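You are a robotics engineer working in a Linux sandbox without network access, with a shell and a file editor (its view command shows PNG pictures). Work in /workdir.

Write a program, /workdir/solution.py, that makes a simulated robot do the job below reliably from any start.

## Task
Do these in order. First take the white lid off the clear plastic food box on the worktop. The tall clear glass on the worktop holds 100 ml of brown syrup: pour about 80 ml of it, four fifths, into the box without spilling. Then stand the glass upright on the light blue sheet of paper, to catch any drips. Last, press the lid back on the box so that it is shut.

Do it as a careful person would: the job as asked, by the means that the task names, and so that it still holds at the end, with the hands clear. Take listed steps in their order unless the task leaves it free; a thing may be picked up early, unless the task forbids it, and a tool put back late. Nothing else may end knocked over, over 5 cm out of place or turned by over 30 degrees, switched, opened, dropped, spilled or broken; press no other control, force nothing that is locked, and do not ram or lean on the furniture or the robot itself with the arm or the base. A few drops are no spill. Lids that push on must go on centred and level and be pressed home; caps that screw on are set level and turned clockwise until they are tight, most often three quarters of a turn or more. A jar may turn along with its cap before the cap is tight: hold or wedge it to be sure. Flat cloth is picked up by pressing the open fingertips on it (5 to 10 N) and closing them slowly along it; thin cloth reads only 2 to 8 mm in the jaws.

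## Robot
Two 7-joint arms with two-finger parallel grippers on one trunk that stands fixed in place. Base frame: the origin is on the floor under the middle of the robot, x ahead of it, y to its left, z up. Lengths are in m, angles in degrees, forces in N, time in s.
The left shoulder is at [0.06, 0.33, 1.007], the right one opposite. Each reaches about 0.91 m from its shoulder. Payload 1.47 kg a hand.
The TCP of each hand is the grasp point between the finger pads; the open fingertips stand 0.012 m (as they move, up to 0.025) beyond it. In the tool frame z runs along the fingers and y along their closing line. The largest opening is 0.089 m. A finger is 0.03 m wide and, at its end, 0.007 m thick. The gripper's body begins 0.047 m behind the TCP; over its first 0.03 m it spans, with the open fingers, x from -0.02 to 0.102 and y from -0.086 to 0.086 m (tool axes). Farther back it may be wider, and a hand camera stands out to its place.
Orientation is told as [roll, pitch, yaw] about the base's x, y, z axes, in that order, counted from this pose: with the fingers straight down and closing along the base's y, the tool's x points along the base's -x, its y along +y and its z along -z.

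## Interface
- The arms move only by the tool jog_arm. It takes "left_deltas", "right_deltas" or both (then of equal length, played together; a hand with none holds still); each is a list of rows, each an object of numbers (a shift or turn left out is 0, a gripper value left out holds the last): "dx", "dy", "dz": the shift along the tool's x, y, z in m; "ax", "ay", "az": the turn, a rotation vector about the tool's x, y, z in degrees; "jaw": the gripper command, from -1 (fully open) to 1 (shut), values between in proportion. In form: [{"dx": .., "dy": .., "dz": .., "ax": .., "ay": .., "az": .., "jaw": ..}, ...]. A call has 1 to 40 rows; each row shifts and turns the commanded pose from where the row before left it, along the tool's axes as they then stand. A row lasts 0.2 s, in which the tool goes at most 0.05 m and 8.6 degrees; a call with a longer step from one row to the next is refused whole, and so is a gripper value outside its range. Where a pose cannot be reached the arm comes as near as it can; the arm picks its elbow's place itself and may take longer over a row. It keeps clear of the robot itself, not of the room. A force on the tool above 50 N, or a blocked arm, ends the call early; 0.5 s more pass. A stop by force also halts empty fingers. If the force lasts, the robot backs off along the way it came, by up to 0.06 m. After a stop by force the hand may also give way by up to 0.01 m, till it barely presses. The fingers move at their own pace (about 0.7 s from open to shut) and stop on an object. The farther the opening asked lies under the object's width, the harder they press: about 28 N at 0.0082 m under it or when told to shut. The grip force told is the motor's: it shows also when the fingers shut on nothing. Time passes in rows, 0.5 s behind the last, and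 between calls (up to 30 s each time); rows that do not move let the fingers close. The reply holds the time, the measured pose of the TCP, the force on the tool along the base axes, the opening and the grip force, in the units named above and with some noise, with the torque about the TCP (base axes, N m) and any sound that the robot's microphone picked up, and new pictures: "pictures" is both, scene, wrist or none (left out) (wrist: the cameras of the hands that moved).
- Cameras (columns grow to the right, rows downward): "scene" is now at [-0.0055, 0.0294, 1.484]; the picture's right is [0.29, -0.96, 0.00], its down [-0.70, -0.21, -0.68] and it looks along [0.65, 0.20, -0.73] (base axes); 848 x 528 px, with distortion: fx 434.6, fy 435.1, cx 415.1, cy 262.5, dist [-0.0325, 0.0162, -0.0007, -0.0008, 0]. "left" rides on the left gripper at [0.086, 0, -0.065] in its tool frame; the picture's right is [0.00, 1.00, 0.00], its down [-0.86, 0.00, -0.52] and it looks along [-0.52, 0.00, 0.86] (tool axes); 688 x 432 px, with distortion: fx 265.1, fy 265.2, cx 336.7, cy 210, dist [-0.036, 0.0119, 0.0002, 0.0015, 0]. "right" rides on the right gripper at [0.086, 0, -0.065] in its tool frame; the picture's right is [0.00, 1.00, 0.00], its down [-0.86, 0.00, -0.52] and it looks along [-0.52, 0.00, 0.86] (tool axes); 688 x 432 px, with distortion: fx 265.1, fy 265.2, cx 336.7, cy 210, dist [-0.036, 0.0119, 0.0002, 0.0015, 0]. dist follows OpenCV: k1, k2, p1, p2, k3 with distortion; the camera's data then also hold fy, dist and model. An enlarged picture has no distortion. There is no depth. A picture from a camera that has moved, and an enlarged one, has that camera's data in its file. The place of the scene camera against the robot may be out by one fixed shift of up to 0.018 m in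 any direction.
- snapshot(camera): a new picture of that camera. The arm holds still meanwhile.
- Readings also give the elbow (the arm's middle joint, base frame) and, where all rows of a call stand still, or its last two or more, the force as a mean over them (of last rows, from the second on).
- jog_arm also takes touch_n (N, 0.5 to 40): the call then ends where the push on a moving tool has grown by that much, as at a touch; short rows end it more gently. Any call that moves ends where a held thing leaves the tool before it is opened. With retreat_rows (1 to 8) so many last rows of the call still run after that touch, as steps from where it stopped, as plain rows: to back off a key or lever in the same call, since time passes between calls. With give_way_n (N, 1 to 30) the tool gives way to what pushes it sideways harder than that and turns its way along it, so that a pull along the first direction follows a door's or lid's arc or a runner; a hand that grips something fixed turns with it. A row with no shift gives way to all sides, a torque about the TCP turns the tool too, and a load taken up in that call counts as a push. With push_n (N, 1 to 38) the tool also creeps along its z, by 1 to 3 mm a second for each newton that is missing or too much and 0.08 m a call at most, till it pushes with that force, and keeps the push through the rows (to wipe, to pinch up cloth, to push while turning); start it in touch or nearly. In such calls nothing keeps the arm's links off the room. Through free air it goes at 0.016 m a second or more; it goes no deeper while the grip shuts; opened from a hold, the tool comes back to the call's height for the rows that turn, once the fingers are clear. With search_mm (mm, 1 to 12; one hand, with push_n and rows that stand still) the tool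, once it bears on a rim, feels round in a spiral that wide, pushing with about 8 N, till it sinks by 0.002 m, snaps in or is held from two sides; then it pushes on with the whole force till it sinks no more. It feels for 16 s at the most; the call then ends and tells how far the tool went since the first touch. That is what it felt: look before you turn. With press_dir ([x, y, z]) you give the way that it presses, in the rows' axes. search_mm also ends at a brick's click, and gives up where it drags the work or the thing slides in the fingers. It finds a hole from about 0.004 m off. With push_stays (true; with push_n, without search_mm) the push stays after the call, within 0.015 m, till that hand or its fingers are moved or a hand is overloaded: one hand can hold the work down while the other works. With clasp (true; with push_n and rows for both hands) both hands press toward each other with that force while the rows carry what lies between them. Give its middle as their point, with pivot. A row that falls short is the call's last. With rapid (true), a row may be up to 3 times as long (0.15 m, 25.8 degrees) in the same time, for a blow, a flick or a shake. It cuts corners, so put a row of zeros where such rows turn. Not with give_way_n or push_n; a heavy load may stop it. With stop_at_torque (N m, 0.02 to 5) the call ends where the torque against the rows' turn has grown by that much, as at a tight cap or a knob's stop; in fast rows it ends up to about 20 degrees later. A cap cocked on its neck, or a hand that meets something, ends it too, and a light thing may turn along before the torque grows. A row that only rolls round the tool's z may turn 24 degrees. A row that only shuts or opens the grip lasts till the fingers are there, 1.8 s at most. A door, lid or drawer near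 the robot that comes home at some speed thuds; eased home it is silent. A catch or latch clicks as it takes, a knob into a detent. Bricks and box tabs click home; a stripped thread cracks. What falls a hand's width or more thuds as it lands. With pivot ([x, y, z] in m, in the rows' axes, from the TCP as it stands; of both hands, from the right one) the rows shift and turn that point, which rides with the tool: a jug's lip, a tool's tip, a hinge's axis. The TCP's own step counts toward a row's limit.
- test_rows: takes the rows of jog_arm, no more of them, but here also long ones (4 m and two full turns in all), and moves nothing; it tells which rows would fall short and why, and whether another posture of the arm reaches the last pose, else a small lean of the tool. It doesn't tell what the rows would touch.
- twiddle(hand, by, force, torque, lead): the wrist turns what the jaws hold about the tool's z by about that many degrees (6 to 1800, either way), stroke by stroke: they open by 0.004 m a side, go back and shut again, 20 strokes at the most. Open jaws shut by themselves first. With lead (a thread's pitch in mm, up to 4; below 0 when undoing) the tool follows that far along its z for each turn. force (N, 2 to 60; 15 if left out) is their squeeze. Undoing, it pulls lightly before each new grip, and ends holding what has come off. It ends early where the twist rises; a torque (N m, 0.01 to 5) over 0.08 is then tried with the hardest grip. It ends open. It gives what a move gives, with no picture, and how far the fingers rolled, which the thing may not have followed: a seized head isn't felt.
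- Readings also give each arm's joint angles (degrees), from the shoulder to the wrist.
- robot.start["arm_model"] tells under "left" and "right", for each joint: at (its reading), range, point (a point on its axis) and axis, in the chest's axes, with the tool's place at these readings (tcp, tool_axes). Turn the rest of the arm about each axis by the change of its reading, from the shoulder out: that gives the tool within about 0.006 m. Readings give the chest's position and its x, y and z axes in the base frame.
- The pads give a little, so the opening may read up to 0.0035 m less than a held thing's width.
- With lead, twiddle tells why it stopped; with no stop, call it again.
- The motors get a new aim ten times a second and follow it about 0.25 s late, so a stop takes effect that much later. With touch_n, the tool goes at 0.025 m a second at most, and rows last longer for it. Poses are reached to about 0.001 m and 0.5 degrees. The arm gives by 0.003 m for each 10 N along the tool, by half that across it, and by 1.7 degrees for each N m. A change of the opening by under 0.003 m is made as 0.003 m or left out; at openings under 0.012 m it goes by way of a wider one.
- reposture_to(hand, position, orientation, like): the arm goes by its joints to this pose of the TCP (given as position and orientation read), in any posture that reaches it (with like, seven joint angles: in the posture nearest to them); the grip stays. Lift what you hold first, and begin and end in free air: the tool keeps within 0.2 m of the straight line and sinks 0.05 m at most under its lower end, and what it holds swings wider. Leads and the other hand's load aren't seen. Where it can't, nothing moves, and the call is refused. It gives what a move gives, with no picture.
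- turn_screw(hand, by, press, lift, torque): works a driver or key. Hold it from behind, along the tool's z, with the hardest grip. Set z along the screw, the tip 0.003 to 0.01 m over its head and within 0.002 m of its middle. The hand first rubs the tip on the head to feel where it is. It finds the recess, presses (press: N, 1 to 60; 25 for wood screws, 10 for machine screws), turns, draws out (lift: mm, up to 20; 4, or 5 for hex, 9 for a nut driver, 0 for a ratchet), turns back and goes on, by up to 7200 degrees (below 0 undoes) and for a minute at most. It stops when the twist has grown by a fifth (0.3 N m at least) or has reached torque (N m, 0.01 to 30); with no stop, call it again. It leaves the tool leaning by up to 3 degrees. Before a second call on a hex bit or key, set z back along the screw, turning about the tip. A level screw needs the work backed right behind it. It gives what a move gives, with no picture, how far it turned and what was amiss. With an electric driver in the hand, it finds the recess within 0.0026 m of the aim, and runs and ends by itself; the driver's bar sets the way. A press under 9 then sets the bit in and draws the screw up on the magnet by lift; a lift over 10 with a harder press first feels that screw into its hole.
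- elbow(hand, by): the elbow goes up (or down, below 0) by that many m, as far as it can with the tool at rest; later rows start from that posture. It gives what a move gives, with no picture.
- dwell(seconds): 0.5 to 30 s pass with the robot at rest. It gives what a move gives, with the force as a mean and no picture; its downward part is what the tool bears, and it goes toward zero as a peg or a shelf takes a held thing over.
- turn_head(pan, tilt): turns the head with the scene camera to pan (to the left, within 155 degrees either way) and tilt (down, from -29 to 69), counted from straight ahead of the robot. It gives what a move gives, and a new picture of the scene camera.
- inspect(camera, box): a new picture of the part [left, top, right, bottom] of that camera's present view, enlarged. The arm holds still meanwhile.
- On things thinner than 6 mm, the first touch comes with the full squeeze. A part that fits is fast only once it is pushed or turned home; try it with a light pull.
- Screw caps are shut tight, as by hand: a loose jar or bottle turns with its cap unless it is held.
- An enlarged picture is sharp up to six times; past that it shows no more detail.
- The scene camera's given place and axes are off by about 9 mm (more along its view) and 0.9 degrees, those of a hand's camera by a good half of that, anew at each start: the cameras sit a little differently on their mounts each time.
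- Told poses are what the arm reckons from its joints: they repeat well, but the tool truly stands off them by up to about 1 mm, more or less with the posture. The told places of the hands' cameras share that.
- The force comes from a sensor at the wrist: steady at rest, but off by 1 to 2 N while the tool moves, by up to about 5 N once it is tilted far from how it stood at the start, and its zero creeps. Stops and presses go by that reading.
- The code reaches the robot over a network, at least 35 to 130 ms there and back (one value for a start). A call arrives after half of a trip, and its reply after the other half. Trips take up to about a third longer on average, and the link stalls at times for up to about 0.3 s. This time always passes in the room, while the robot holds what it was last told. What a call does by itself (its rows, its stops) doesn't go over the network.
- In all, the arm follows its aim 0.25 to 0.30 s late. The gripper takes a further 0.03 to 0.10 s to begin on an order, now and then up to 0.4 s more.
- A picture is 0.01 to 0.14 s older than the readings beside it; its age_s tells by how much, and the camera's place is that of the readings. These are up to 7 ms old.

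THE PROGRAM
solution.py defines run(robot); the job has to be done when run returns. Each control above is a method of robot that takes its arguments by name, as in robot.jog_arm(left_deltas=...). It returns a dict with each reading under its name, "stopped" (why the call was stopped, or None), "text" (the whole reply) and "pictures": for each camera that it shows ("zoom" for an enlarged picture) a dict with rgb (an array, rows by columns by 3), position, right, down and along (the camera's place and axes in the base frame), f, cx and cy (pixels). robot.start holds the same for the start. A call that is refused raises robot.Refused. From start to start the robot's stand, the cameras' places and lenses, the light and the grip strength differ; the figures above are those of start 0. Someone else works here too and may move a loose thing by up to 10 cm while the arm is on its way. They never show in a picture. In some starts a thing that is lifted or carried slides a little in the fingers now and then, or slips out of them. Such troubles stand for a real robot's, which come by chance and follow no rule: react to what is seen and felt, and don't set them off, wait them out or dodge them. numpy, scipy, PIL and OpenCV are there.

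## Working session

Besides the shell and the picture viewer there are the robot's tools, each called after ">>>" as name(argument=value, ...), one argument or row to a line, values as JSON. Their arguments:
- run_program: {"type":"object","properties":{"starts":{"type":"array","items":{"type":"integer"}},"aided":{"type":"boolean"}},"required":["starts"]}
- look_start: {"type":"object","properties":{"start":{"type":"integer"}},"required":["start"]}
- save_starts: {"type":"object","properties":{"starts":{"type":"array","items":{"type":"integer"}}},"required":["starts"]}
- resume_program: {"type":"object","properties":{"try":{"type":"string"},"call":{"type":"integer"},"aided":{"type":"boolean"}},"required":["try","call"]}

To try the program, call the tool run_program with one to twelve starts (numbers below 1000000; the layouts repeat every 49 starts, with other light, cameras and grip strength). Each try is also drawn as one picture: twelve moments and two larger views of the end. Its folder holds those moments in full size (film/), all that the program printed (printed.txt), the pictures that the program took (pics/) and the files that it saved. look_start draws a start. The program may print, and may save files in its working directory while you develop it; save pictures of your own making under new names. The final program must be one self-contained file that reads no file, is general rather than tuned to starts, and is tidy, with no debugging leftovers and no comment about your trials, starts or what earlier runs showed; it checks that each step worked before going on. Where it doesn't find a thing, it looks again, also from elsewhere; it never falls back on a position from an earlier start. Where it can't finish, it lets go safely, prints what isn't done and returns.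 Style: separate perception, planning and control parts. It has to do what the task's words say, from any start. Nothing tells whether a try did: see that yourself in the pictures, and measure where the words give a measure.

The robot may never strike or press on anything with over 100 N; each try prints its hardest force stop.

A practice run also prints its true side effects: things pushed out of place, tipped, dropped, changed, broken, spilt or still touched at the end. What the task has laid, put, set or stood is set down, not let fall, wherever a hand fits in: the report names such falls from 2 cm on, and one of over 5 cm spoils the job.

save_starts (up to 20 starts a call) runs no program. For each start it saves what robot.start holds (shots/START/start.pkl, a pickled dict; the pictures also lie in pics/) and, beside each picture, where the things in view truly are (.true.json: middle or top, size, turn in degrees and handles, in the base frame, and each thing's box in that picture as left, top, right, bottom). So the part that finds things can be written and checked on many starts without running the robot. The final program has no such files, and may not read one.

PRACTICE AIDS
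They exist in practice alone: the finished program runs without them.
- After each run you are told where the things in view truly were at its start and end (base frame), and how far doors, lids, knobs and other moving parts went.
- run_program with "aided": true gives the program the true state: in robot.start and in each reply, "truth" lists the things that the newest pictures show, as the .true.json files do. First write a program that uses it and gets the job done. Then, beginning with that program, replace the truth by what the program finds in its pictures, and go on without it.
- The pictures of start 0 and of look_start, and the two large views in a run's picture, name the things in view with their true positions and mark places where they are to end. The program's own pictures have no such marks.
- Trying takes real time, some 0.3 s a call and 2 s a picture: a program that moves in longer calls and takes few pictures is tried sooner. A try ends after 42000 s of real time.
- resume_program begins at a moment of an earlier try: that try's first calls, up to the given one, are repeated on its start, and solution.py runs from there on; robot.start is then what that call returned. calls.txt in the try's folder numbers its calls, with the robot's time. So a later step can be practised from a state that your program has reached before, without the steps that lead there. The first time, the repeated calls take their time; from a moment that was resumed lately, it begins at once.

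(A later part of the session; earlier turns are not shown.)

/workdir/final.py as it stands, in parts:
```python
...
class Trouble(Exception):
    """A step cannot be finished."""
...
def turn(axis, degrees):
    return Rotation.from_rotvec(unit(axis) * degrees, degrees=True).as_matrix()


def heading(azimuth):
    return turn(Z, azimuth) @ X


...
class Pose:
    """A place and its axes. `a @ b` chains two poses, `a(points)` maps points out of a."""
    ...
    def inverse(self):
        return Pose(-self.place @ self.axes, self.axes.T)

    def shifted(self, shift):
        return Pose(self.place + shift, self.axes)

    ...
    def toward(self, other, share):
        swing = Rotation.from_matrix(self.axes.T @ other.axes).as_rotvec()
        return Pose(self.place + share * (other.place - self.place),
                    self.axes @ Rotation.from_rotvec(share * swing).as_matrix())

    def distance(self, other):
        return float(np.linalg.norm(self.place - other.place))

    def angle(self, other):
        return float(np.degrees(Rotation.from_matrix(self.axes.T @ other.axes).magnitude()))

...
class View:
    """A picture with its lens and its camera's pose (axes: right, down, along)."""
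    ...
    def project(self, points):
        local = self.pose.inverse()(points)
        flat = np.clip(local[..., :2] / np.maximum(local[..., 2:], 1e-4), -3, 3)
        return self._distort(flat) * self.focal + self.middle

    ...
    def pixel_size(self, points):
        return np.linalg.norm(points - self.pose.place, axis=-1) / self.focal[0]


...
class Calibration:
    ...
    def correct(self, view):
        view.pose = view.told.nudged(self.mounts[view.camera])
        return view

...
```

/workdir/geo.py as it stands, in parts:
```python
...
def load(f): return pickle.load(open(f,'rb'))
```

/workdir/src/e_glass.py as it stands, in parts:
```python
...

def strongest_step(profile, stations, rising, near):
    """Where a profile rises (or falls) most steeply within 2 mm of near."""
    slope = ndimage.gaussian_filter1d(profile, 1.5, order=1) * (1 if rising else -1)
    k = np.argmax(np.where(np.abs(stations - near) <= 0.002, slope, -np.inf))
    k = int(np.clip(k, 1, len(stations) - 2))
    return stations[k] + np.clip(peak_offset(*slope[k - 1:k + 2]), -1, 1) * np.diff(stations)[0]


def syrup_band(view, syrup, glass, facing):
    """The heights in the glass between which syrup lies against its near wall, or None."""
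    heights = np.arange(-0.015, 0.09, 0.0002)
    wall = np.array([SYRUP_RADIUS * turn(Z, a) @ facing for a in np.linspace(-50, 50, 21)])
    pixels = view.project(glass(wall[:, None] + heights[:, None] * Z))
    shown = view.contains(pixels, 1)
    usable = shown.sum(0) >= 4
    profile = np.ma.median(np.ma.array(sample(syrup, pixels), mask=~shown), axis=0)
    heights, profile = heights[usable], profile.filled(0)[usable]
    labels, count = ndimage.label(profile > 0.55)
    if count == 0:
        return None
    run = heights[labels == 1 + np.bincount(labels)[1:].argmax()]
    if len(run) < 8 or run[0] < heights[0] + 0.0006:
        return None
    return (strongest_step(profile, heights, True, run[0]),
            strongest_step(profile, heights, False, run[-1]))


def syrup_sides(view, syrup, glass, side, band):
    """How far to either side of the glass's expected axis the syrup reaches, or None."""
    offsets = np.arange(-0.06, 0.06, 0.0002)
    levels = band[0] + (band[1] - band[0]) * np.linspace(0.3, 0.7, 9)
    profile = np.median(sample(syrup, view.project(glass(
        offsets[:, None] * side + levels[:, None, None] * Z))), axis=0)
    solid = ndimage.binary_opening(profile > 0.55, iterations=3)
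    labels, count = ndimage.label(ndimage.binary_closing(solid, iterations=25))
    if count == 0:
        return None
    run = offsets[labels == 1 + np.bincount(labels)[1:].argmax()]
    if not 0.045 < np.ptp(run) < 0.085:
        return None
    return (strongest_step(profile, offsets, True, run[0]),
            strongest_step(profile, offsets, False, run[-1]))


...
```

```bash
cd /workdir && python - <<'EOF'
s=open('/workdir/src/e_glass.py').read()
s=s.replace('''    labels, count = ndimage.label(profile > 0.55)
    if count == 0:
        return None
    run = heights[labels == 1 + np.bincount(labels)[1:].argmax()]
    if len(run) < 8 or run[0] < heights[0] + 0.0006:
        return None
    return (strongest_step(profile, heights, True, run[0]),
            strongest_step(profile, heights, False, run[-1]))
''','''    run = longest_run(profile > 0.7)
    clear = np.flatnonzero(profile[:run[0]] < 0.5) if len(run) >= 5 else []
    if len(clear) < 3:
        return None
    return (strongest_step(profile, heights, True, heights[clear[-1]]),
            strongest_step(profile, heights, False, heights[run[-1]]))
''')
s=s.replace('''    labels, count = ndimage.label(ndimage.binary_closing(solid, iterations=25))
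    if count == 0:
        return None
    run = offsets[labels == 1 + np.bincount(labels)[1:].argmax()]
    if not 0.045 < np.ptp(run) < 0.085:
''','''    run = offsets[longest_run(ndimage.binary_closing(solid, iterations=25))]
    if len(run) == 0 or not 0.045 < np.ptp(run) < 0.085:
''')
s=s.replace('''def strongest_step(''','''def longest_run(flags):
    """The indices of the longest unbroken stretch of true flags."""
    labels, _ = ndimage.label(flags)
    return np.flatnonzero(labels == 1 + np.bincount(labels, minlength=2)[1:].argmax())


def strongest_step(''')
open('/workdir/src/e_glass.py','w').write(s)
EOF
cat > src/f_plan.py <<'EOF'
# ======================================================================================
# Planning: the poses that do the job
# ======================================================================================

WIDEST_OPENING = 0.0888

# Joint angles that tell the arms which posture to take, for each kind of work.
POSTURES = {
    ("left", "survey"): [15, -5, 0, 110, 30, 90, -140],
    ("right", "survey"): [45, -5, -15, 110, 30, 70, -137],
    ("left", "box"): [-18, 11, 1, 132, 73, 96, -145],
    ("right", "box"): [39, 12, -15, 129, 97, 62, -137],
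    ("right", "glass"): [8, -5, -13, 133, 92, 60, 55],
    ("right", "press"): [56, 24, -14, 75, 5, 80, -47],
}


def fingertip_reach(opening):
    """How far the fingertips stand beyond the TCP; the fingers swing on 55 mm links."""
    inward = (WIDEST_OPENING - opening) / 2
    return float(np.sqrt(0.055 ** 2 - (0.0355 - inward) ** 2) - 0.030)


def hand_axes(azimuth, pitch, camera_below=False):
    """Tool axes with the fingers pointing along azimuth, pitched down, and closing level."""
    axes = turn(Z, azimuth) @ turn(Y, pitch) @ np.array([[0, 0, 1], [0, -1, 0], [1, 0, 0]])
    return axes @ turn(Z, 180) if camera_below else axes


def survey_pose(hand, box):
    side = 1 if hand == "left" else -1
    return Pose(box.place + [-0.02, side * 0.25, 0.27], hand_axes(-side * 25, 55))


# The lid is wider than the jaws open, so the left hand takes it by the edges of a tab, with
# the upper corners of its fingertips. The right hand holds the box's other end and tips it
# down, which peels the lid off. Poses here are in the frame of box and lid.
TAB_OPENING = 0.064
TAB_HOLD = Pose(np.array([0, 0.079, 0.0475])
                - hand_axes(-90, 27) @ [0.015, 0, fingertip_reach(TAB_WIDTH)], hand_axes(-90, 27))
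TAB_STANDOFF = TAB_HOLD.shifted(0.03 * Y)
BOX_HOLD = Pose(np.array([0, -0.062, 0.028]), hand_axes(90, 24))
BOX_STANDOFF = BOX_HOLD.shifted(-0.068 * Y)
PEEL_PIVOT = np.array([0, -0.056, 0.042])
LID_LIFT = 0.038
LID_PARKING = np.array([0, 0.215, 0])


def peeled(angle):
    return BOX_HOLD.turned(X, -angle, PEEL_PIVOT)


def nesting_path():
    """Lid poses in the box's frame that set it on the rim, which it fits with hardly any play.

    The tilted lid hooks one corner of its skirt over the rim, draws the box against its end
    and then its side, and so centres it before it comes down level.
    """
    skirt_corner = np.array([-0.0453, 0.0813, LID_SKIRT])
    rim_corner = np.array([-0.045, 0.081, BOX_RIM])
    stages = np.array([(-4, 10, 22, 9, 7), (-4, 10, -7.5, 9, 7), (-4, -2, -7.5, 9, 7),
                       (-4, -6, -7.5, -0.7, 7), (2, -6.5, -7.5, -0.7, 7), (6, -7, -7.5, -0.5, 0)])
    path = []
    for start, end, count in zip(stages, stages[1:], (5, 4, 8, 3, 6)):
        for *offset, pitch, roll in np.linspace(start, end, count + 1)[bool(path):]:
            axes = turn(X, -pitch) @ turn(Y, -roll)
            path.append(Pose(rim_corner + np.array(offset) / 1000 - axes @ skirt_corner, axes))
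    return path


def press_pose(lid, gap):
    """Shut fingers pointing down, their tips this far over the lid's middle."""
    return Pose(lid(Z * LID_HOLLOW) + Z * (fingertip_reach(0) + gap), hand_axes(90, 90))


# The right hand takes the glass from the side with its camera below, which then watches the
# syrup. The glass's frame has x pointing away from the hand; it pours toward its y.
GLASS_HOLD = Pose(np.array([-0.004, 0, 0.092]), hand_axes(0, 22, camera_below=True))
PICK_AZIMUTH, POUR_AZIMUTH, SET_AZIMUTH = 60, 70, 50
POURED_SHARE = 0.8


def pouring_pose(box, tilt):
    """The glass's pose at a tilt, with its lip over the middle of the box and clear of the rim."""
    axes = turn(Z, POUR_AZIMUTH) @ turn(X, -tilt)
    lip = box([0, -0.01, 0]) - 0.012 * heading(POUR_AZIMUTH + 90)
    foot = lip - axes @ [0, GLASS_RADIUS, GLASS_HEIGHT]
    foot[2] = box.place[2] + max(0.148 - (axes @ GLASS_HOLD.place)[2],
                                 BOX_RIM + 0.015 + GLASS_RADIUS * np.sin(np.radians(tilt)))
    return Pose(foot, axes)


def next_tilt(tilt, left_share):
    """The tilt that should bring the syrup in the glass down to what is to stay."""
    excess = left_share - (1 - POURED_SHARE)
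    return tilt + float(np.clip(excess / 0.05, 0.6, 4.0))


EOF
cat > src/g_arm.py <<'EOF'
# ======================================================================================
# Control: arms and cameras
# ======================================================================================

FINGERS_DOWN = np.diag([-1.0, 1.0, -1.0])
MOST_ROWS = 40


class Rig:
    """The robot's controls, with its newest readings."""

    def __init__(self, robot):
        self.robot = robot
        self.readings = dict(robot.start)
        self.sounds = ""
        self.calibration = None
        self.left, self.right = Arm(self, "left"), Arm(self, "right")

    def call(self, control, **arguments):
        try:
            reply = getattr(self.robot, control)(**arguments)
        except self.robot.Refused as refusal:
            raise Trouble(f"{control} was refused: {refusal}") from refusal
        self.readings.update(reply)
        self.sounds += " ".join(line for line in reply["text"].splitlines()
                                if line.startswith("heard"))
        return reply

    def _view(self, camera, picture):
        view = View(camera, picture)
        return self.calibration.correct(view) if self.calibration else view

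    def look(self, camera):
        return self._view(camera, self.call("snapshot", camera=camera)["pictures"][camera])

    def turn_head(self, pan, tilt):
        return self._view("scene", self.call("turn_head", pan=pan, tilt=tilt)["pictures"]["scene"])

    def zoom(self, scene, point, width):
        """An enlarged part of the scene view, about that wide at the point."""
        size = np.array(scene.rgb.shape[1::-1])
        half = size / size[0] * min(width / scene.pixel_size(point), size[0]) / 2
        middle = np.clip(scene.project(point), half, size - half)
        box = [int(v) for v in np.round([*(middle - half), *(middle + half)])]
        return self._view("scene", self.call("inspect", camera="scene", box=box)["pictures"]["zoom"])

    def wait(self, seconds):
        self.call("dwell", seconds=seconds)

    def play(self, paths, **options):
        """Play paths of equal length, one pose a row. Returns why it stopped early, if it did."""
        for first in range(0, len(next(iter(paths.values()))), MOST_ROWS):
            rows = {f"{arm.name}_deltas": arm.rows(path[first:first + MOST_ROWS])
                    for arm, path in paths.items()}
            stopped = self.call("jog_arm", **rows, **options)["stopped"]
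            if stopped:
                for arm in paths:
                    arm.aim = arm.pose
                return stopped
        return None

    def follow(self, paths):
        """Play paths that must be gone to their ends."""
        stopped = self.play(paths)
        if stopped:
            raise Trouble(f"a move was cut short: {stopped}")
        for arm in paths:
            if arm.pose.distance(arm.aim) > 0.012 or arm.pose.angle(arm.aim) > 4:
                arm.aim = arm.pose
                raise Trouble(f"the {arm.name} arm cannot reach where it has to go")

    def move(self, goals, speed=0.18, spin=35):
        """Move arms straight to their goals through free air, at m/s and degrees/s."""
        count = max(arm.rows_needed(goal, speed, spin) for arm, goal in goals.items())
        self.follow({arm: arm.line(goal, count) for arm, goal in goals.items()})
        for arm in goals:
            arm.aim = arm.aim.toward(arm.pose, 0.35)


class Arm:
    """One arm. Its rows are relative, so it keeps track of the pose that it aims at."""

    def __init__(self, rig, name):
        self.rig, self.name = rig, name
        self.aim = self.pose

    @property
    def pose(self):
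        readings = self.rig.readings
        turned = Rotation.from_euler("xyz", readings[f"{self.name}_orientation"], degrees=True)
        return Pose(np.array(readings[f"{self.name}_position"], float),
                    turned.as_matrix() @ FINGERS_DOWN)

    @property
    def opening(self):
        return float(self.rig.readings[f"{self.name}_finger_gap"])

    @property
    def force(self):
        return np.array(self.rig.readings[f"{self.name}_force"], float)

    def grips(self, width):
        return abs(self.opening - width) < 0.0035

    def rows(self, path):
        rows = []
        for pose in path:
            step = self.aim.inverse() @ pose
            values = [*step.place, *Rotation.from_matrix(step.axes).as_rotvec(degrees=True)]
            rows.append(dict(zip(("dx", "dy", "dz", "ax", "ay", "az"), map(float, values))))
            self.aim = pose
        return rows

    def rows_needed(self, goal, speed, spin=35):
        seconds = max(self.aim.distance(goal) / speed, self.aim.angle(goal) / spin)
        return max(1, int(np.ceil(seconds / 0.2)))

    def line(self, goal, count):
        return [self.aim.toward(goal, (k + 1) / count) for k in range(count)]

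    def follow(self, path):
        self.rig.follow({self: path})

    def move(self, goal, speed=0.18, spin=35):
        self.rig.move({self: goal}, speed, spin)

    def shift(self, shift, speed=0.18):
        self.move(self.aim.shifted(shift), speed)

    def settle(self, goal, speed=0.18):
        """Move, and then take out what the readings show to be left over."""
        self.move(goal, speed)
        if self.pose.distance(goal) > 0.0008 or self.pose.angle(goal) > 0.4:
            self.aim = self.pose
            self.follow([goal])

    def touch(self, goal, force):
        """Creep toward the goal; true if something was met on the way."""
        path = self.line(goal, self.rows_needed(goal, 0.012))
        return self.rig.play({self: path}, touch_n=force) is not None

    def swing(self, goal, work):
        """Go to the goal by the joints, into the posture for that work."""
        angles = Rotation.from_matrix(goal.axes @ FINGERS_DOWN).as_euler("xyz", degrees=True)
        reply = self.rig.call("reposture_to", hand=self.name, position=goal.place.tolist(),
                              orientation=angles.tolist(), like=POSTURES[self.name, work])
        if reply["stopped"] or self.pose.distance(goal) > 0.01:
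            self.aim = self.pose
            raise Trouble(f"the {self.name} arm did not get into its posture")
        self.aim = goal

    def set_opening(self, opening):
        jaw = float(np.clip(1 - 2 * opening / WIDEST_OPENING, -1, 1))
        self.rig.call("jog_arm", **{f"{self.name}_deltas": [{"jaw": jaw}]})

    def push(self, force):
        """Press along the fingers with that force; the aim creeps on into the work."""
        self.rig.call("jog_arm", **{f"{self.name}_deltas": [{}] * 8}, push_n=force)

    def back_off(self, distance):
        """Draw back along the fingers from a press, whatever the aim has become."""
        self.rig.call("jog_arm", **{f"{self.name}_deltas": [{"dz": -distance / 5}] * 5})
        self.aim = self.pose


EOF
grep -h "heard" runs/023_start0/printed.txt | head -2 | cut -c130-; cat start0/pics/000_left.json; python - <<'EOF'
import pickle
d=pickle.load(open('/workdir/shots/3/start.pkl','rb')); print([k for k in d]); print(d['text'][:1500])
import glob,numpy as np
A=[pickle.load(open(f'/workdir/shots/{i}/start.pkl','rb')) for i in range(60)]
for k in('left_position','right_position','left_orientation','right_orientation','head pan, tilt'):
    a=np.array([x[k] for x in A]); print(k,a.min(0),a.max(0))
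for c in('scene','left','right'):
    a=np.array([x['pictures'][c]['f'] for x in A]); print(c,a.min(),a.max())
EOF
```

```text
']

{"position": [0.2091, 0.1259, 1.3567], "right": [0.0003, 1.0, -0.0008], "down": [0.8557, 0.0002, 0.5174], "along": [0.5174, -0.0009, -0.8557], "f": 265.1, "cx": 336.7, "cy": 210.0, "fy": 265.2, "dist": [-0.036, 0.0119, 0.0002, 0.0015, 0], "model": "radial", "age_s": 0.114}['stopped', 'text', 't', 'left_position', 'left_orientation', 'left_force', 'left_wrist_torque', 'left_finger_gap', 'left_grip_force', 'left_joint angles', 'left_elbow', 'right_position', 'right_orientation', 'right_force', 'right_wrist_torque', 'right_finger_gap', 'right_grip_force', 'right_joint angles', 'right_elbow', 'chest position', 'chest axes', 'head pan, tilt', 'pictures', 'arm_model']
t: 0.0
left_position: [0.3009, 0.1093, 1.2998]
left_orientation: [0.0, 0.0, -0.1]
left_force: [0.0, 0.0, 0.0]
left_wrist_torque: [0.0, 0.0, 0.0]
left_finger_gap: 0.0888
left_grip_force: 0.0
left_joint angles: [37.6, -10.9, 3.7, 70.0, 0.8, 120.9, -138.4]
left_elbow: [0.055, 0.3301, 1.3049]
right_position: [0.3581, -0.1588, 1.2237]
right_orientation: [0.0, 0.0, 0.0]
right_force: [0.0, 0.0, 0.0]
right_wrist_torque: [0.0, 0.0, 0.0]
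right_finger_gap: 0.0888
right_grip_force: 0.0
right_joint angles: [64.8, -20.5, -24.4, 91.8, -8.7, 106.8, -140.7]
right_elbow: [0.0549, -0.3911, 1.2978]
chest position: [-0.0002, 0.0001, 1.007]
chest axes: [[1.0, -0.0002, 0.0], [0.0002, 1.0, 0.0], [0.0, 0.0, 1.0]]
head pan, tilt: [-14.4, 49.8]
left_position [0.2717 0.0697 1.1855] [0.4064 0.2213 1.3111]
right_position [ 0.2634 -0.2239  1.1853] [ 0.3763 -0.0725  1.3126]
left_orientation [-0.2 -0.3 -0.2] [0.2 0.1 0.1]
right_orientation [-0.3 -0.2 -0.2] [0.2 0.3 0.2]
head pan, tilt [-23.5  33. ] [24.  52.7]
scene 327.3 455.0
left 265.1 265.1
right 265.1 265.1
```

```bash
cd /workdir && ls && ls src && cat build.sh && cat src/a_head.py src/b_things.py src/c_cam.py
```

```text
build.sh
e1.py
e10.py
e11.py
e12.py
e13.py
e14.py
e15.py
e16.py
e17.py
e2.py
e3.py
e4.py
e5.py
e6.py
e7.py
e8.py
e9.py
final.py
geo.py
inhand.py
kin.py
lib.py
lm.py
mk.sh
mont.py
pics
runs
shots
show.sh
solution.py
src
start0
t1.py
t2.py
t3.py
t3b.py
t4.py
t5.py
t6.py
t7.py
t8.py
tab.py
a_head.py
b_things.py
c_cam.py
d_outline.py
e_glass.py
f_plan.py
g_arm.py
#!/bin/bash
cd /workdir; cat src/[a-z]_*.py > final.py
"""Take the lid off the food box, pour four fifths of the syrup into it, stand the glass on
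the blue paper and press the lid back on.

The file has four parts: geometry, perception (what is where), planning (which poses do the
job) and control (moving the arms and carrying out the steps). Lengths are in m, angles in
degrees and forces in N.
"""
import itertools
from dataclasses import dataclass

import cv2
import numpy as np
from scipy import ndimage, optimize
from scipy.spatial import ConvexHull
from scipy.spatial.transform import Rotation


class Trouble(Exception):
    """A step cannot be finished."""


# ======================================================================================
# Geometry
# ======================================================================================

X, Y, Z = np.eye(3)


def unit(vector):
    return np.asarray(vector, float) / np.linalg.norm(vector)


def turn(axis, degrees):
    return Rotation.from_rotvec(unit(axis) * degrees, degrees=True).as_matrix()


def heading(azimuth):
    return turn(Z, azimuth) @ X


@dataclass(frozen=True)
class Pose:
    """A place and its axes. `a @ b` chains two poses, `a(points)` maps points out of a."""
    place: np.ndarray
    axes: np.ndarray

    @staticmethod
    def upright(place, yaw=0.0):
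        return Pose(np.asarray(place, float), turn(Z, yaw))

    def __matmul__(self, other):
        return Pose(self(other.place), self.axes @ other.axes)

    def __call__(self, points):
        return np.asarray(points, float) @ self.axes.T + self.place

    def inverse(self):
        return Pose(-self.place @ self.axes, self.axes.T)

    def shifted(self, shift):
        return Pose(self.place + shift, self.axes)

    def turned(self, axis, degrees, about):
        rotation = turn(axis, degrees)
        return Pose(about + rotation @ (self.place - about), rotation @ self.axes)

    def nudged(self, step):
        """Moved by a small step along and about its own axes: x, y, z, rotation vector (rad)."""
        return self @ Pose(np.asarray(step[:3]), Rotation.from_rotvec(step[3:]).as_matrix())

    def toward(self, other, share):
        swing = Rotation.from_matrix(self.axes.T @ other.axes).as_rotvec()
        return Pose(self.place + share * (other.place - self.place),
                    self.axes @ Rotation.from_rotvec(share * swing).as_matrix())

    def distance(self, other):
        return float(np.linalg.norm(self.place - other.place))

    def angle(self, other):
        return float(np.degrees(Rotation.from_matrix(self.axes.T @ other.axes).magnitude()))

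    @property
    def yaw(self):
        return float(np.degrees(np.arctan2(self.axes[1, 0] - self.axes[0, 1],
                                           self.axes[0, 0] + self.axes[1, 1])))

    @property
    def tilt(self):
        return float(np.degrees(np.arccos(np.clip(self.axes[2, 2], -1, 1))))


# ======================================================================================
# The things
# ======================================================================================
# Box and lid share one frame: its origin is under the middle of the shut box, and y runs
# along the long sides. The glass's origin is the middle of its foot.

def rounded_ring(half_x, half_y, radius, z):
    """A level rectangle with round corners, as points in order."""
    corners = []
    for k, (sx, sy) in enumerate([(1, 1), (-1, 1), (-1, -1), (1, -1)]):
        sweep = np.radians(90 * k + np.linspace(0, 90, 8))
        corners.append(np.column_stack([sx * (half_x - radius) + radius * np.cos(sweep),
                                        sy * (half_y - radius) + radius * np.sin(sweep),
                                        np.full(8, z)]))
    return np.concatenate(corners)


@dataclass(frozen=True)
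class Shape:
    """A thing made of convex parts; top is its upper edge."""
    top: np.ndarray
    parts: tuple

    @staticmethod
    def stacked(half_x, half_y, radius, profile, *more_parts):
        """A rounded body from its profile, pairs of (inset, z) from the bottom up."""
        rings = [rounded_ring(half_x - inset, half_y - inset, radius - inset, z)
                 for inset, z in profile]
        return Shape(rings[2], (np.concatenate(rings), *more_parts))


BOX_RIM = 0.061
BOX_GRIP_WIDTH = 0.079
BOX = Shape.stacked(
    0.045, 0.081, 0.026, [(0, 0.055), (0, 0.059), (0.0019, BOX_RIM)],
    np.concatenate([rounded_ring(0.0413, 0.0773, 0.023, 0.055),
                    rounded_ring(0.0361, 0.0716, 0.021, 0.0022),
                    rounded_ring(0.0331, 0.0686, 0.018, 0.0)]))

LID_SKIRT = 0.051
LID_HOLLOW = 0.064
TAB_WIDTH = 0.0505
PINCH = np.array([0, 0.0837, 0.044])
LID = Shape.stacked(
    0.0491, 0.085, 0.0303, [(0, LID_SKIRT), (0, 0.0642), (0.0008, 0.0664), (0.0043, 0.068)],
    *(np.array(list(itertools.product((-TAB_WIDTH / 2, TAB_WIDTH / 2),
                                      (end * 0.0822, end * 0.0852), (0.0412, 0.055))))
      for end in (-1, 1)))

GLASS_HEIGHT = 0.15
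GLASS_RADIUS = 0.0315
GLASS_FLOOR = 0.015
SYRUP_RADIUS = 0.03
PAPER_AREA = 0.152 * 0.114


# ======================================================================================
# Perception: cameras and their calibration
# ======================================================================================

class View:
    """A picture with its lens and its camera's pose (axes: right, down, along)."""

    def __init__(self, camera, picture):
        self.camera = camera
        self.rgb = np.asarray(picture["rgb"])
        self.focal = np.array([picture["f"], picture.get("fy", picture["f"])], float)
        self.middle = np.array([picture["cx"], picture["cy"]], float)
        self.distortion = np.asarray(picture.get("dist", np.zeros(5)), float)
        self.told = Pose(np.asarray(picture["position"], float), Rotation.from_matrix(
            np.column_stack([picture[k] for k in ("right", "down", "along")])).as_matrix())
        self.pose = self.told

    def _distort(self, flat):
        k1, k2, p1, p2, k3 = self.distortion
        x, y = flat[..., 0], flat[..., 1]
        r = x * x + y * y
        gain = 1 + r * (k1 + r * (k2 + r * k3))
        return np.stack([x * gain + 2 * p1 * x * y + p2 * (r + 2 * x * x),
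                         y * gain + 2 * p2 * x * y + p1 * (r + 2 * y * y)], -1)

    def project(self, points):
        local = self.pose.inverse()(points)
        flat = np.clip(local[..., :2] / np.maximum(local[..., 2:], 1e-4), -3, 3)
        return self._distort(flat) * self.focal + self.middle

    def bearings(self, pixels):
        """The rays of pixels in the camera's axes, scaled to depth one."""
        seen = (np.asarray(pixels, float) - self.middle) / self.focal
        flat = seen.copy()
        for _ in range(6):
            flat += seen - self._distort(flat)
        return np.concatenate([flat, np.ones_like(flat[..., :1])], -1)

    def rays(self, pixels):
        return self.bearings(pixels) @ self.pose.axes.T

    def on_plane(self, pixels, height):
        return meet_plane(self.pose, self.bearings(pixels), height)

    def contains(self, pixels, margin=0):
        size = np.array(self.rgb.shape[1::-1])
        return np.all((pixels >= margin) & (pixels <= size - 1 - margin), axis=-1)

    def pixel_size(self, points):
        return np.linalg.norm(points - self.pose.place, axis=-1) / self.focal[0]


def meet_plane(pose, bearings, height):
    rays = bearings @ pose.axes.T
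    return pose.place + rays * ((height - pose.place[2]) / rays[..., 2:])


def sample(image, pixels):
    pixels = pixels.astype(np.float32)
    return cv2.remap(image, pixels[..., 0], pixels[..., 1], cv2.INTER_LINEAR,
                     borderMode=cv2.BORDER_REPLICATE)


def level_grid(centre, half_sizes, step):
    """Points on the level plane through centre; rows run along x and columns along y."""
    xs, ys = (centre[i] + np.arange(-half_sizes[i], half_sizes[i], step) for i in (0, 1))
    return np.stack(np.broadcast_arrays(xs[:, None], ys[None, :], centre[2]), -1)


def peak_offset(before, top, after):
    return 0.5 * (before - after) / np.minimum(before - 2 * top + after, -1e-9)


def nearest_to_rays(origins, rays):
    """The point closest to all rays (first axis), and its largest distance from one."""
    rays = rays / np.linalg.norm(rays, axis=-1, keepdims=True)
    across = np.eye(3) - rays[..., :, None] * rays[..., None, :]
    pull = np.einsum("n...ij,nj->...i", across, origins)
    point = np.linalg.solve(across.sum(0) + 1e-9 * np.eye(3), pull[..., None])[..., 0]
    misses = [np.linalg.norm(np.einsum("...ij,...j->...i", a, point - o), axis=-1)
              for a, o in zip(across, origins)]
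    return point, np.max(misses, axis=0)


def rough_worktop(first, second):
    """A point on the level surface that two views see most of, or None."""
    sift = cv2.SIFT_create(contrastThreshold=0.015)
    (spots_a, marks_a), (spots_b, marks_b) = (
        sift.detectAndCompute(cv2.cvtColor(v.rgb, cv2.COLOR_RGB2GRAY), None)
        for v in (first, second))
    if min(len(spots_a), len(spots_b)) < 20:
        return None
    pairs = [(spots_a[m.queryIdx].pt, spots_b[m.trainIdx].pt)
             for m, n in cv2.BFMatcher().knnMatch(marks_a, marks_b, k=2)
             if m.distance < 0.85 * n.distance]
    if len(pairs) < 12:
        return None
    pixels_a, pixels_b = np.array(pairs).transpose(1, 0, 2)
    points, miss = nearest_to_rays(np.array([first.pose.place, second.pose.place]),
                                   np.array([first.rays(pixels_a), second.rays(pixels_b)]))
    points = points[(miss < 0.015) & (points[:, 2] > 0.4) & (points[:, 2] < first.pose.place[2] - 0.15)]
    if len(points) < 12:
        return None
    level = np.abs(points[:, 2, None] - points[:, 2]) < 0.015
    best = level[level.sum(1).argmax()]
    return np.median(points[best], axis=0) if best.sum() >= 10 else None


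def speckle_map(view, grid):
    """The fine texture that a view shows on a level grid, and where it shows any."""
    pixels = view.project(grid)
    grey = sample(cv2.cvtColor(view.rgb, cv2.COLOR_RGB2GRAY).astype(np.float32), pixels)
    grey = np.log(grey + 10)
    fine = cv2.GaussianBlur(grey, (0, 0), 0.9) - cv2.GaussianBlur(grey, (0, 0), 3.5)
    strength = np.sqrt(cv2.GaussianBlur(fine * fine, (0, 0), 4))
    steep = unit_rows(view.pose.place - grid)[..., 2]
    return fine / (strength + 0.01), view.contains(pixels, 3) & (steep > 0.4)


def unit_rows(vectors):
    return vectors / np.linalg.norm(vectors, axis=-1, keepdims=True)


def match_speckles(map_a, map_b, reach, half=14):
    """Grid cells of one speckle map, and where the other one shows the same patches."""
    (fine_a, seen_a), (fine_b, seen_b) = map_a, map_b
    border = half + reach
    usable = ndimage.minimum_filter(seen_a & seen_b, 2 * half + 1)
    cells, twins = [], []
    for i in range(border, usable.shape[0] - border, 20):
        for j in range(border, usable.shape[1] - border, 20):
            if not usable[i, j]:
                continue
            score = cv2.matchTemplate(
                fine_b[i - border:i + border + 1, j - border:j + border + 1],
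                fine_a[i - half:i + half + 1, j - half:j + half + 1], cv2.TM_CCOEFF_NORMED)
            r, c = np.unravel_index(score.argmax(), score.shape)
            if score[r, c] < 0.65 or min(r, c) < 1 or max(r, c) > 2 * reach - 1:
                continue
            rivals = score.copy()
            rivals[max(r - 3, 0):r + 4, max(c - 3, 0):c + 4] = 0
            if rivals.max() < score[r, c] - 0.2:
                cells.append((i, j))
                twins.append((i - reach + r + peak_offset(*score[r - 1:r + 2, c]),
                              j - reach + c + peak_offset(*score[r, c - 1:c + 2])))
    return np.array(cells, float).reshape(-1, 2), np.array(twins, float).reshape(-1, 2)


class Calibration:
    """The worktop's height and how each camera sits on its mount.

    Both come from making all views agree about the speckles of the worktop.
    """

    HAND_SPREAD = [0.004, 0.004, 0.008] + [0.006] * 3
    MOUNT_SPREAD = {"left": HAND_SPREAD, "right": HAND_SPREAD, "scene": [0.015] * 6}
    POSE_SPREAD = [0.0004] * 3 + [0.0012] * 3

    def __init__(self, height):
        self.height = height
        self.mounts = {camera: np.zeros(6) for camera in self.MOUNT_SPREAD}

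    def correct(self, view):
        view.pose = view.told.nudged(self.mounts[view.camera])
        return view

    def refine(self, views, centre, rounds):
        """Adjust to the views; rounds holds (cell size, search reach in cells) for each pass.

        Returns how many matched patches tie each camera to the others.
        """
        for view in views:
            self.correct(view)
        for step, reach in rounds:
            grid = level_grid([centre[0], centre[1], self.height], (0.25, 0.42), step)
            maps = [speckle_map(view, grid) for view in views]
            ties = []
            for a, b in itertools.combinations(range(len(views)), 2):
                found = match_speckles(maps[a], maps[b], reach)
                if len(found[0]) >= 6:
                    keep = np.linspace(0, len(found[0]) - 1, min(len(found[0]), 70)).astype(int)
                    spots = (grid[0, 0] + np.pad(cells[keep] * step, ((0, 0), (0, 1)))
                             for cells in found)
                    ties.append((a, b, *(views[i].bearings(views[i].project(s))
                                         for i, s in zip((a, b), spots))))
            if ties:
                self._adjust(views, ties)
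        support = dict.fromkeys(self.mounts, 0)
        for a, b, bearings, _ in ties:
            if views[a].camera != views[b].camera:
                support[views[a].camera] += len(bearings)
                support[views[b].camera] += len(bearings)
        return support

    def _adjust(self, views, ties):
        cameras = list(self.mounts)
        spread = np.array([self.MOUNT_SPREAD[c] for c in cameras] + [self.POSE_SPREAD] * len(views))
        spread[len(cameras):][[v.camera == "scene" for v in views]] *= 0.3

        def poses(values):
            steps = values[1:].reshape(-1, 6) * spread
            return [v.told.nudged(steps[cameras.index(v.camera)] + steps[len(cameras) + i])
                    for i, v in enumerate(views)]

        def misfits(values):
            placed, height = poses(values), values[0] / 1000
            return np.concatenate([(meet_plane(placed[a], rays_a, height)
                                    - meet_plane(placed[b], rays_b, height))[:, :2]
                                   for a, b, rays_a, rays_b in ties])

        values = np.zeros(1 + spread.size)
        values[0] = self.height * 1000
        values[1:1 + 6 * len(cameras)] = (np.array(list(self.mounts.values()))
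                                          / spread[:len(cameras)]).ravel()
        prior = np.diag([0.0] + [1.0] * spread.size)
        for _ in range(10):
            miss = misfits(values)
            sizes = np.linalg.norm(miss, axis=1)
            scale = max(2 * np.median(sizes), 0.0004)
            weight = np.repeat(1 / (1 + (sizes / scale) ** 2) ** 2, 2) / 0.0005 ** 2
            slope = np.stack([(misfits(values + 0.01 * e) - miss).ravel() / 0.01
                              for e in np.eye(len(values))], 1)
            values -= np.linalg.solve(slope.T @ (weight[:, None] * slope) + prior,
                                      slope.T @ (weight * miss.ravel()) + prior @ values)
        self.height = values[0] / 1000
        self.mounts = dict(zip(cameras, values[1:].reshape(-1, 6) * spread))
        for view, pose in zip(views, poses(values)):
            view.pose = pose
```

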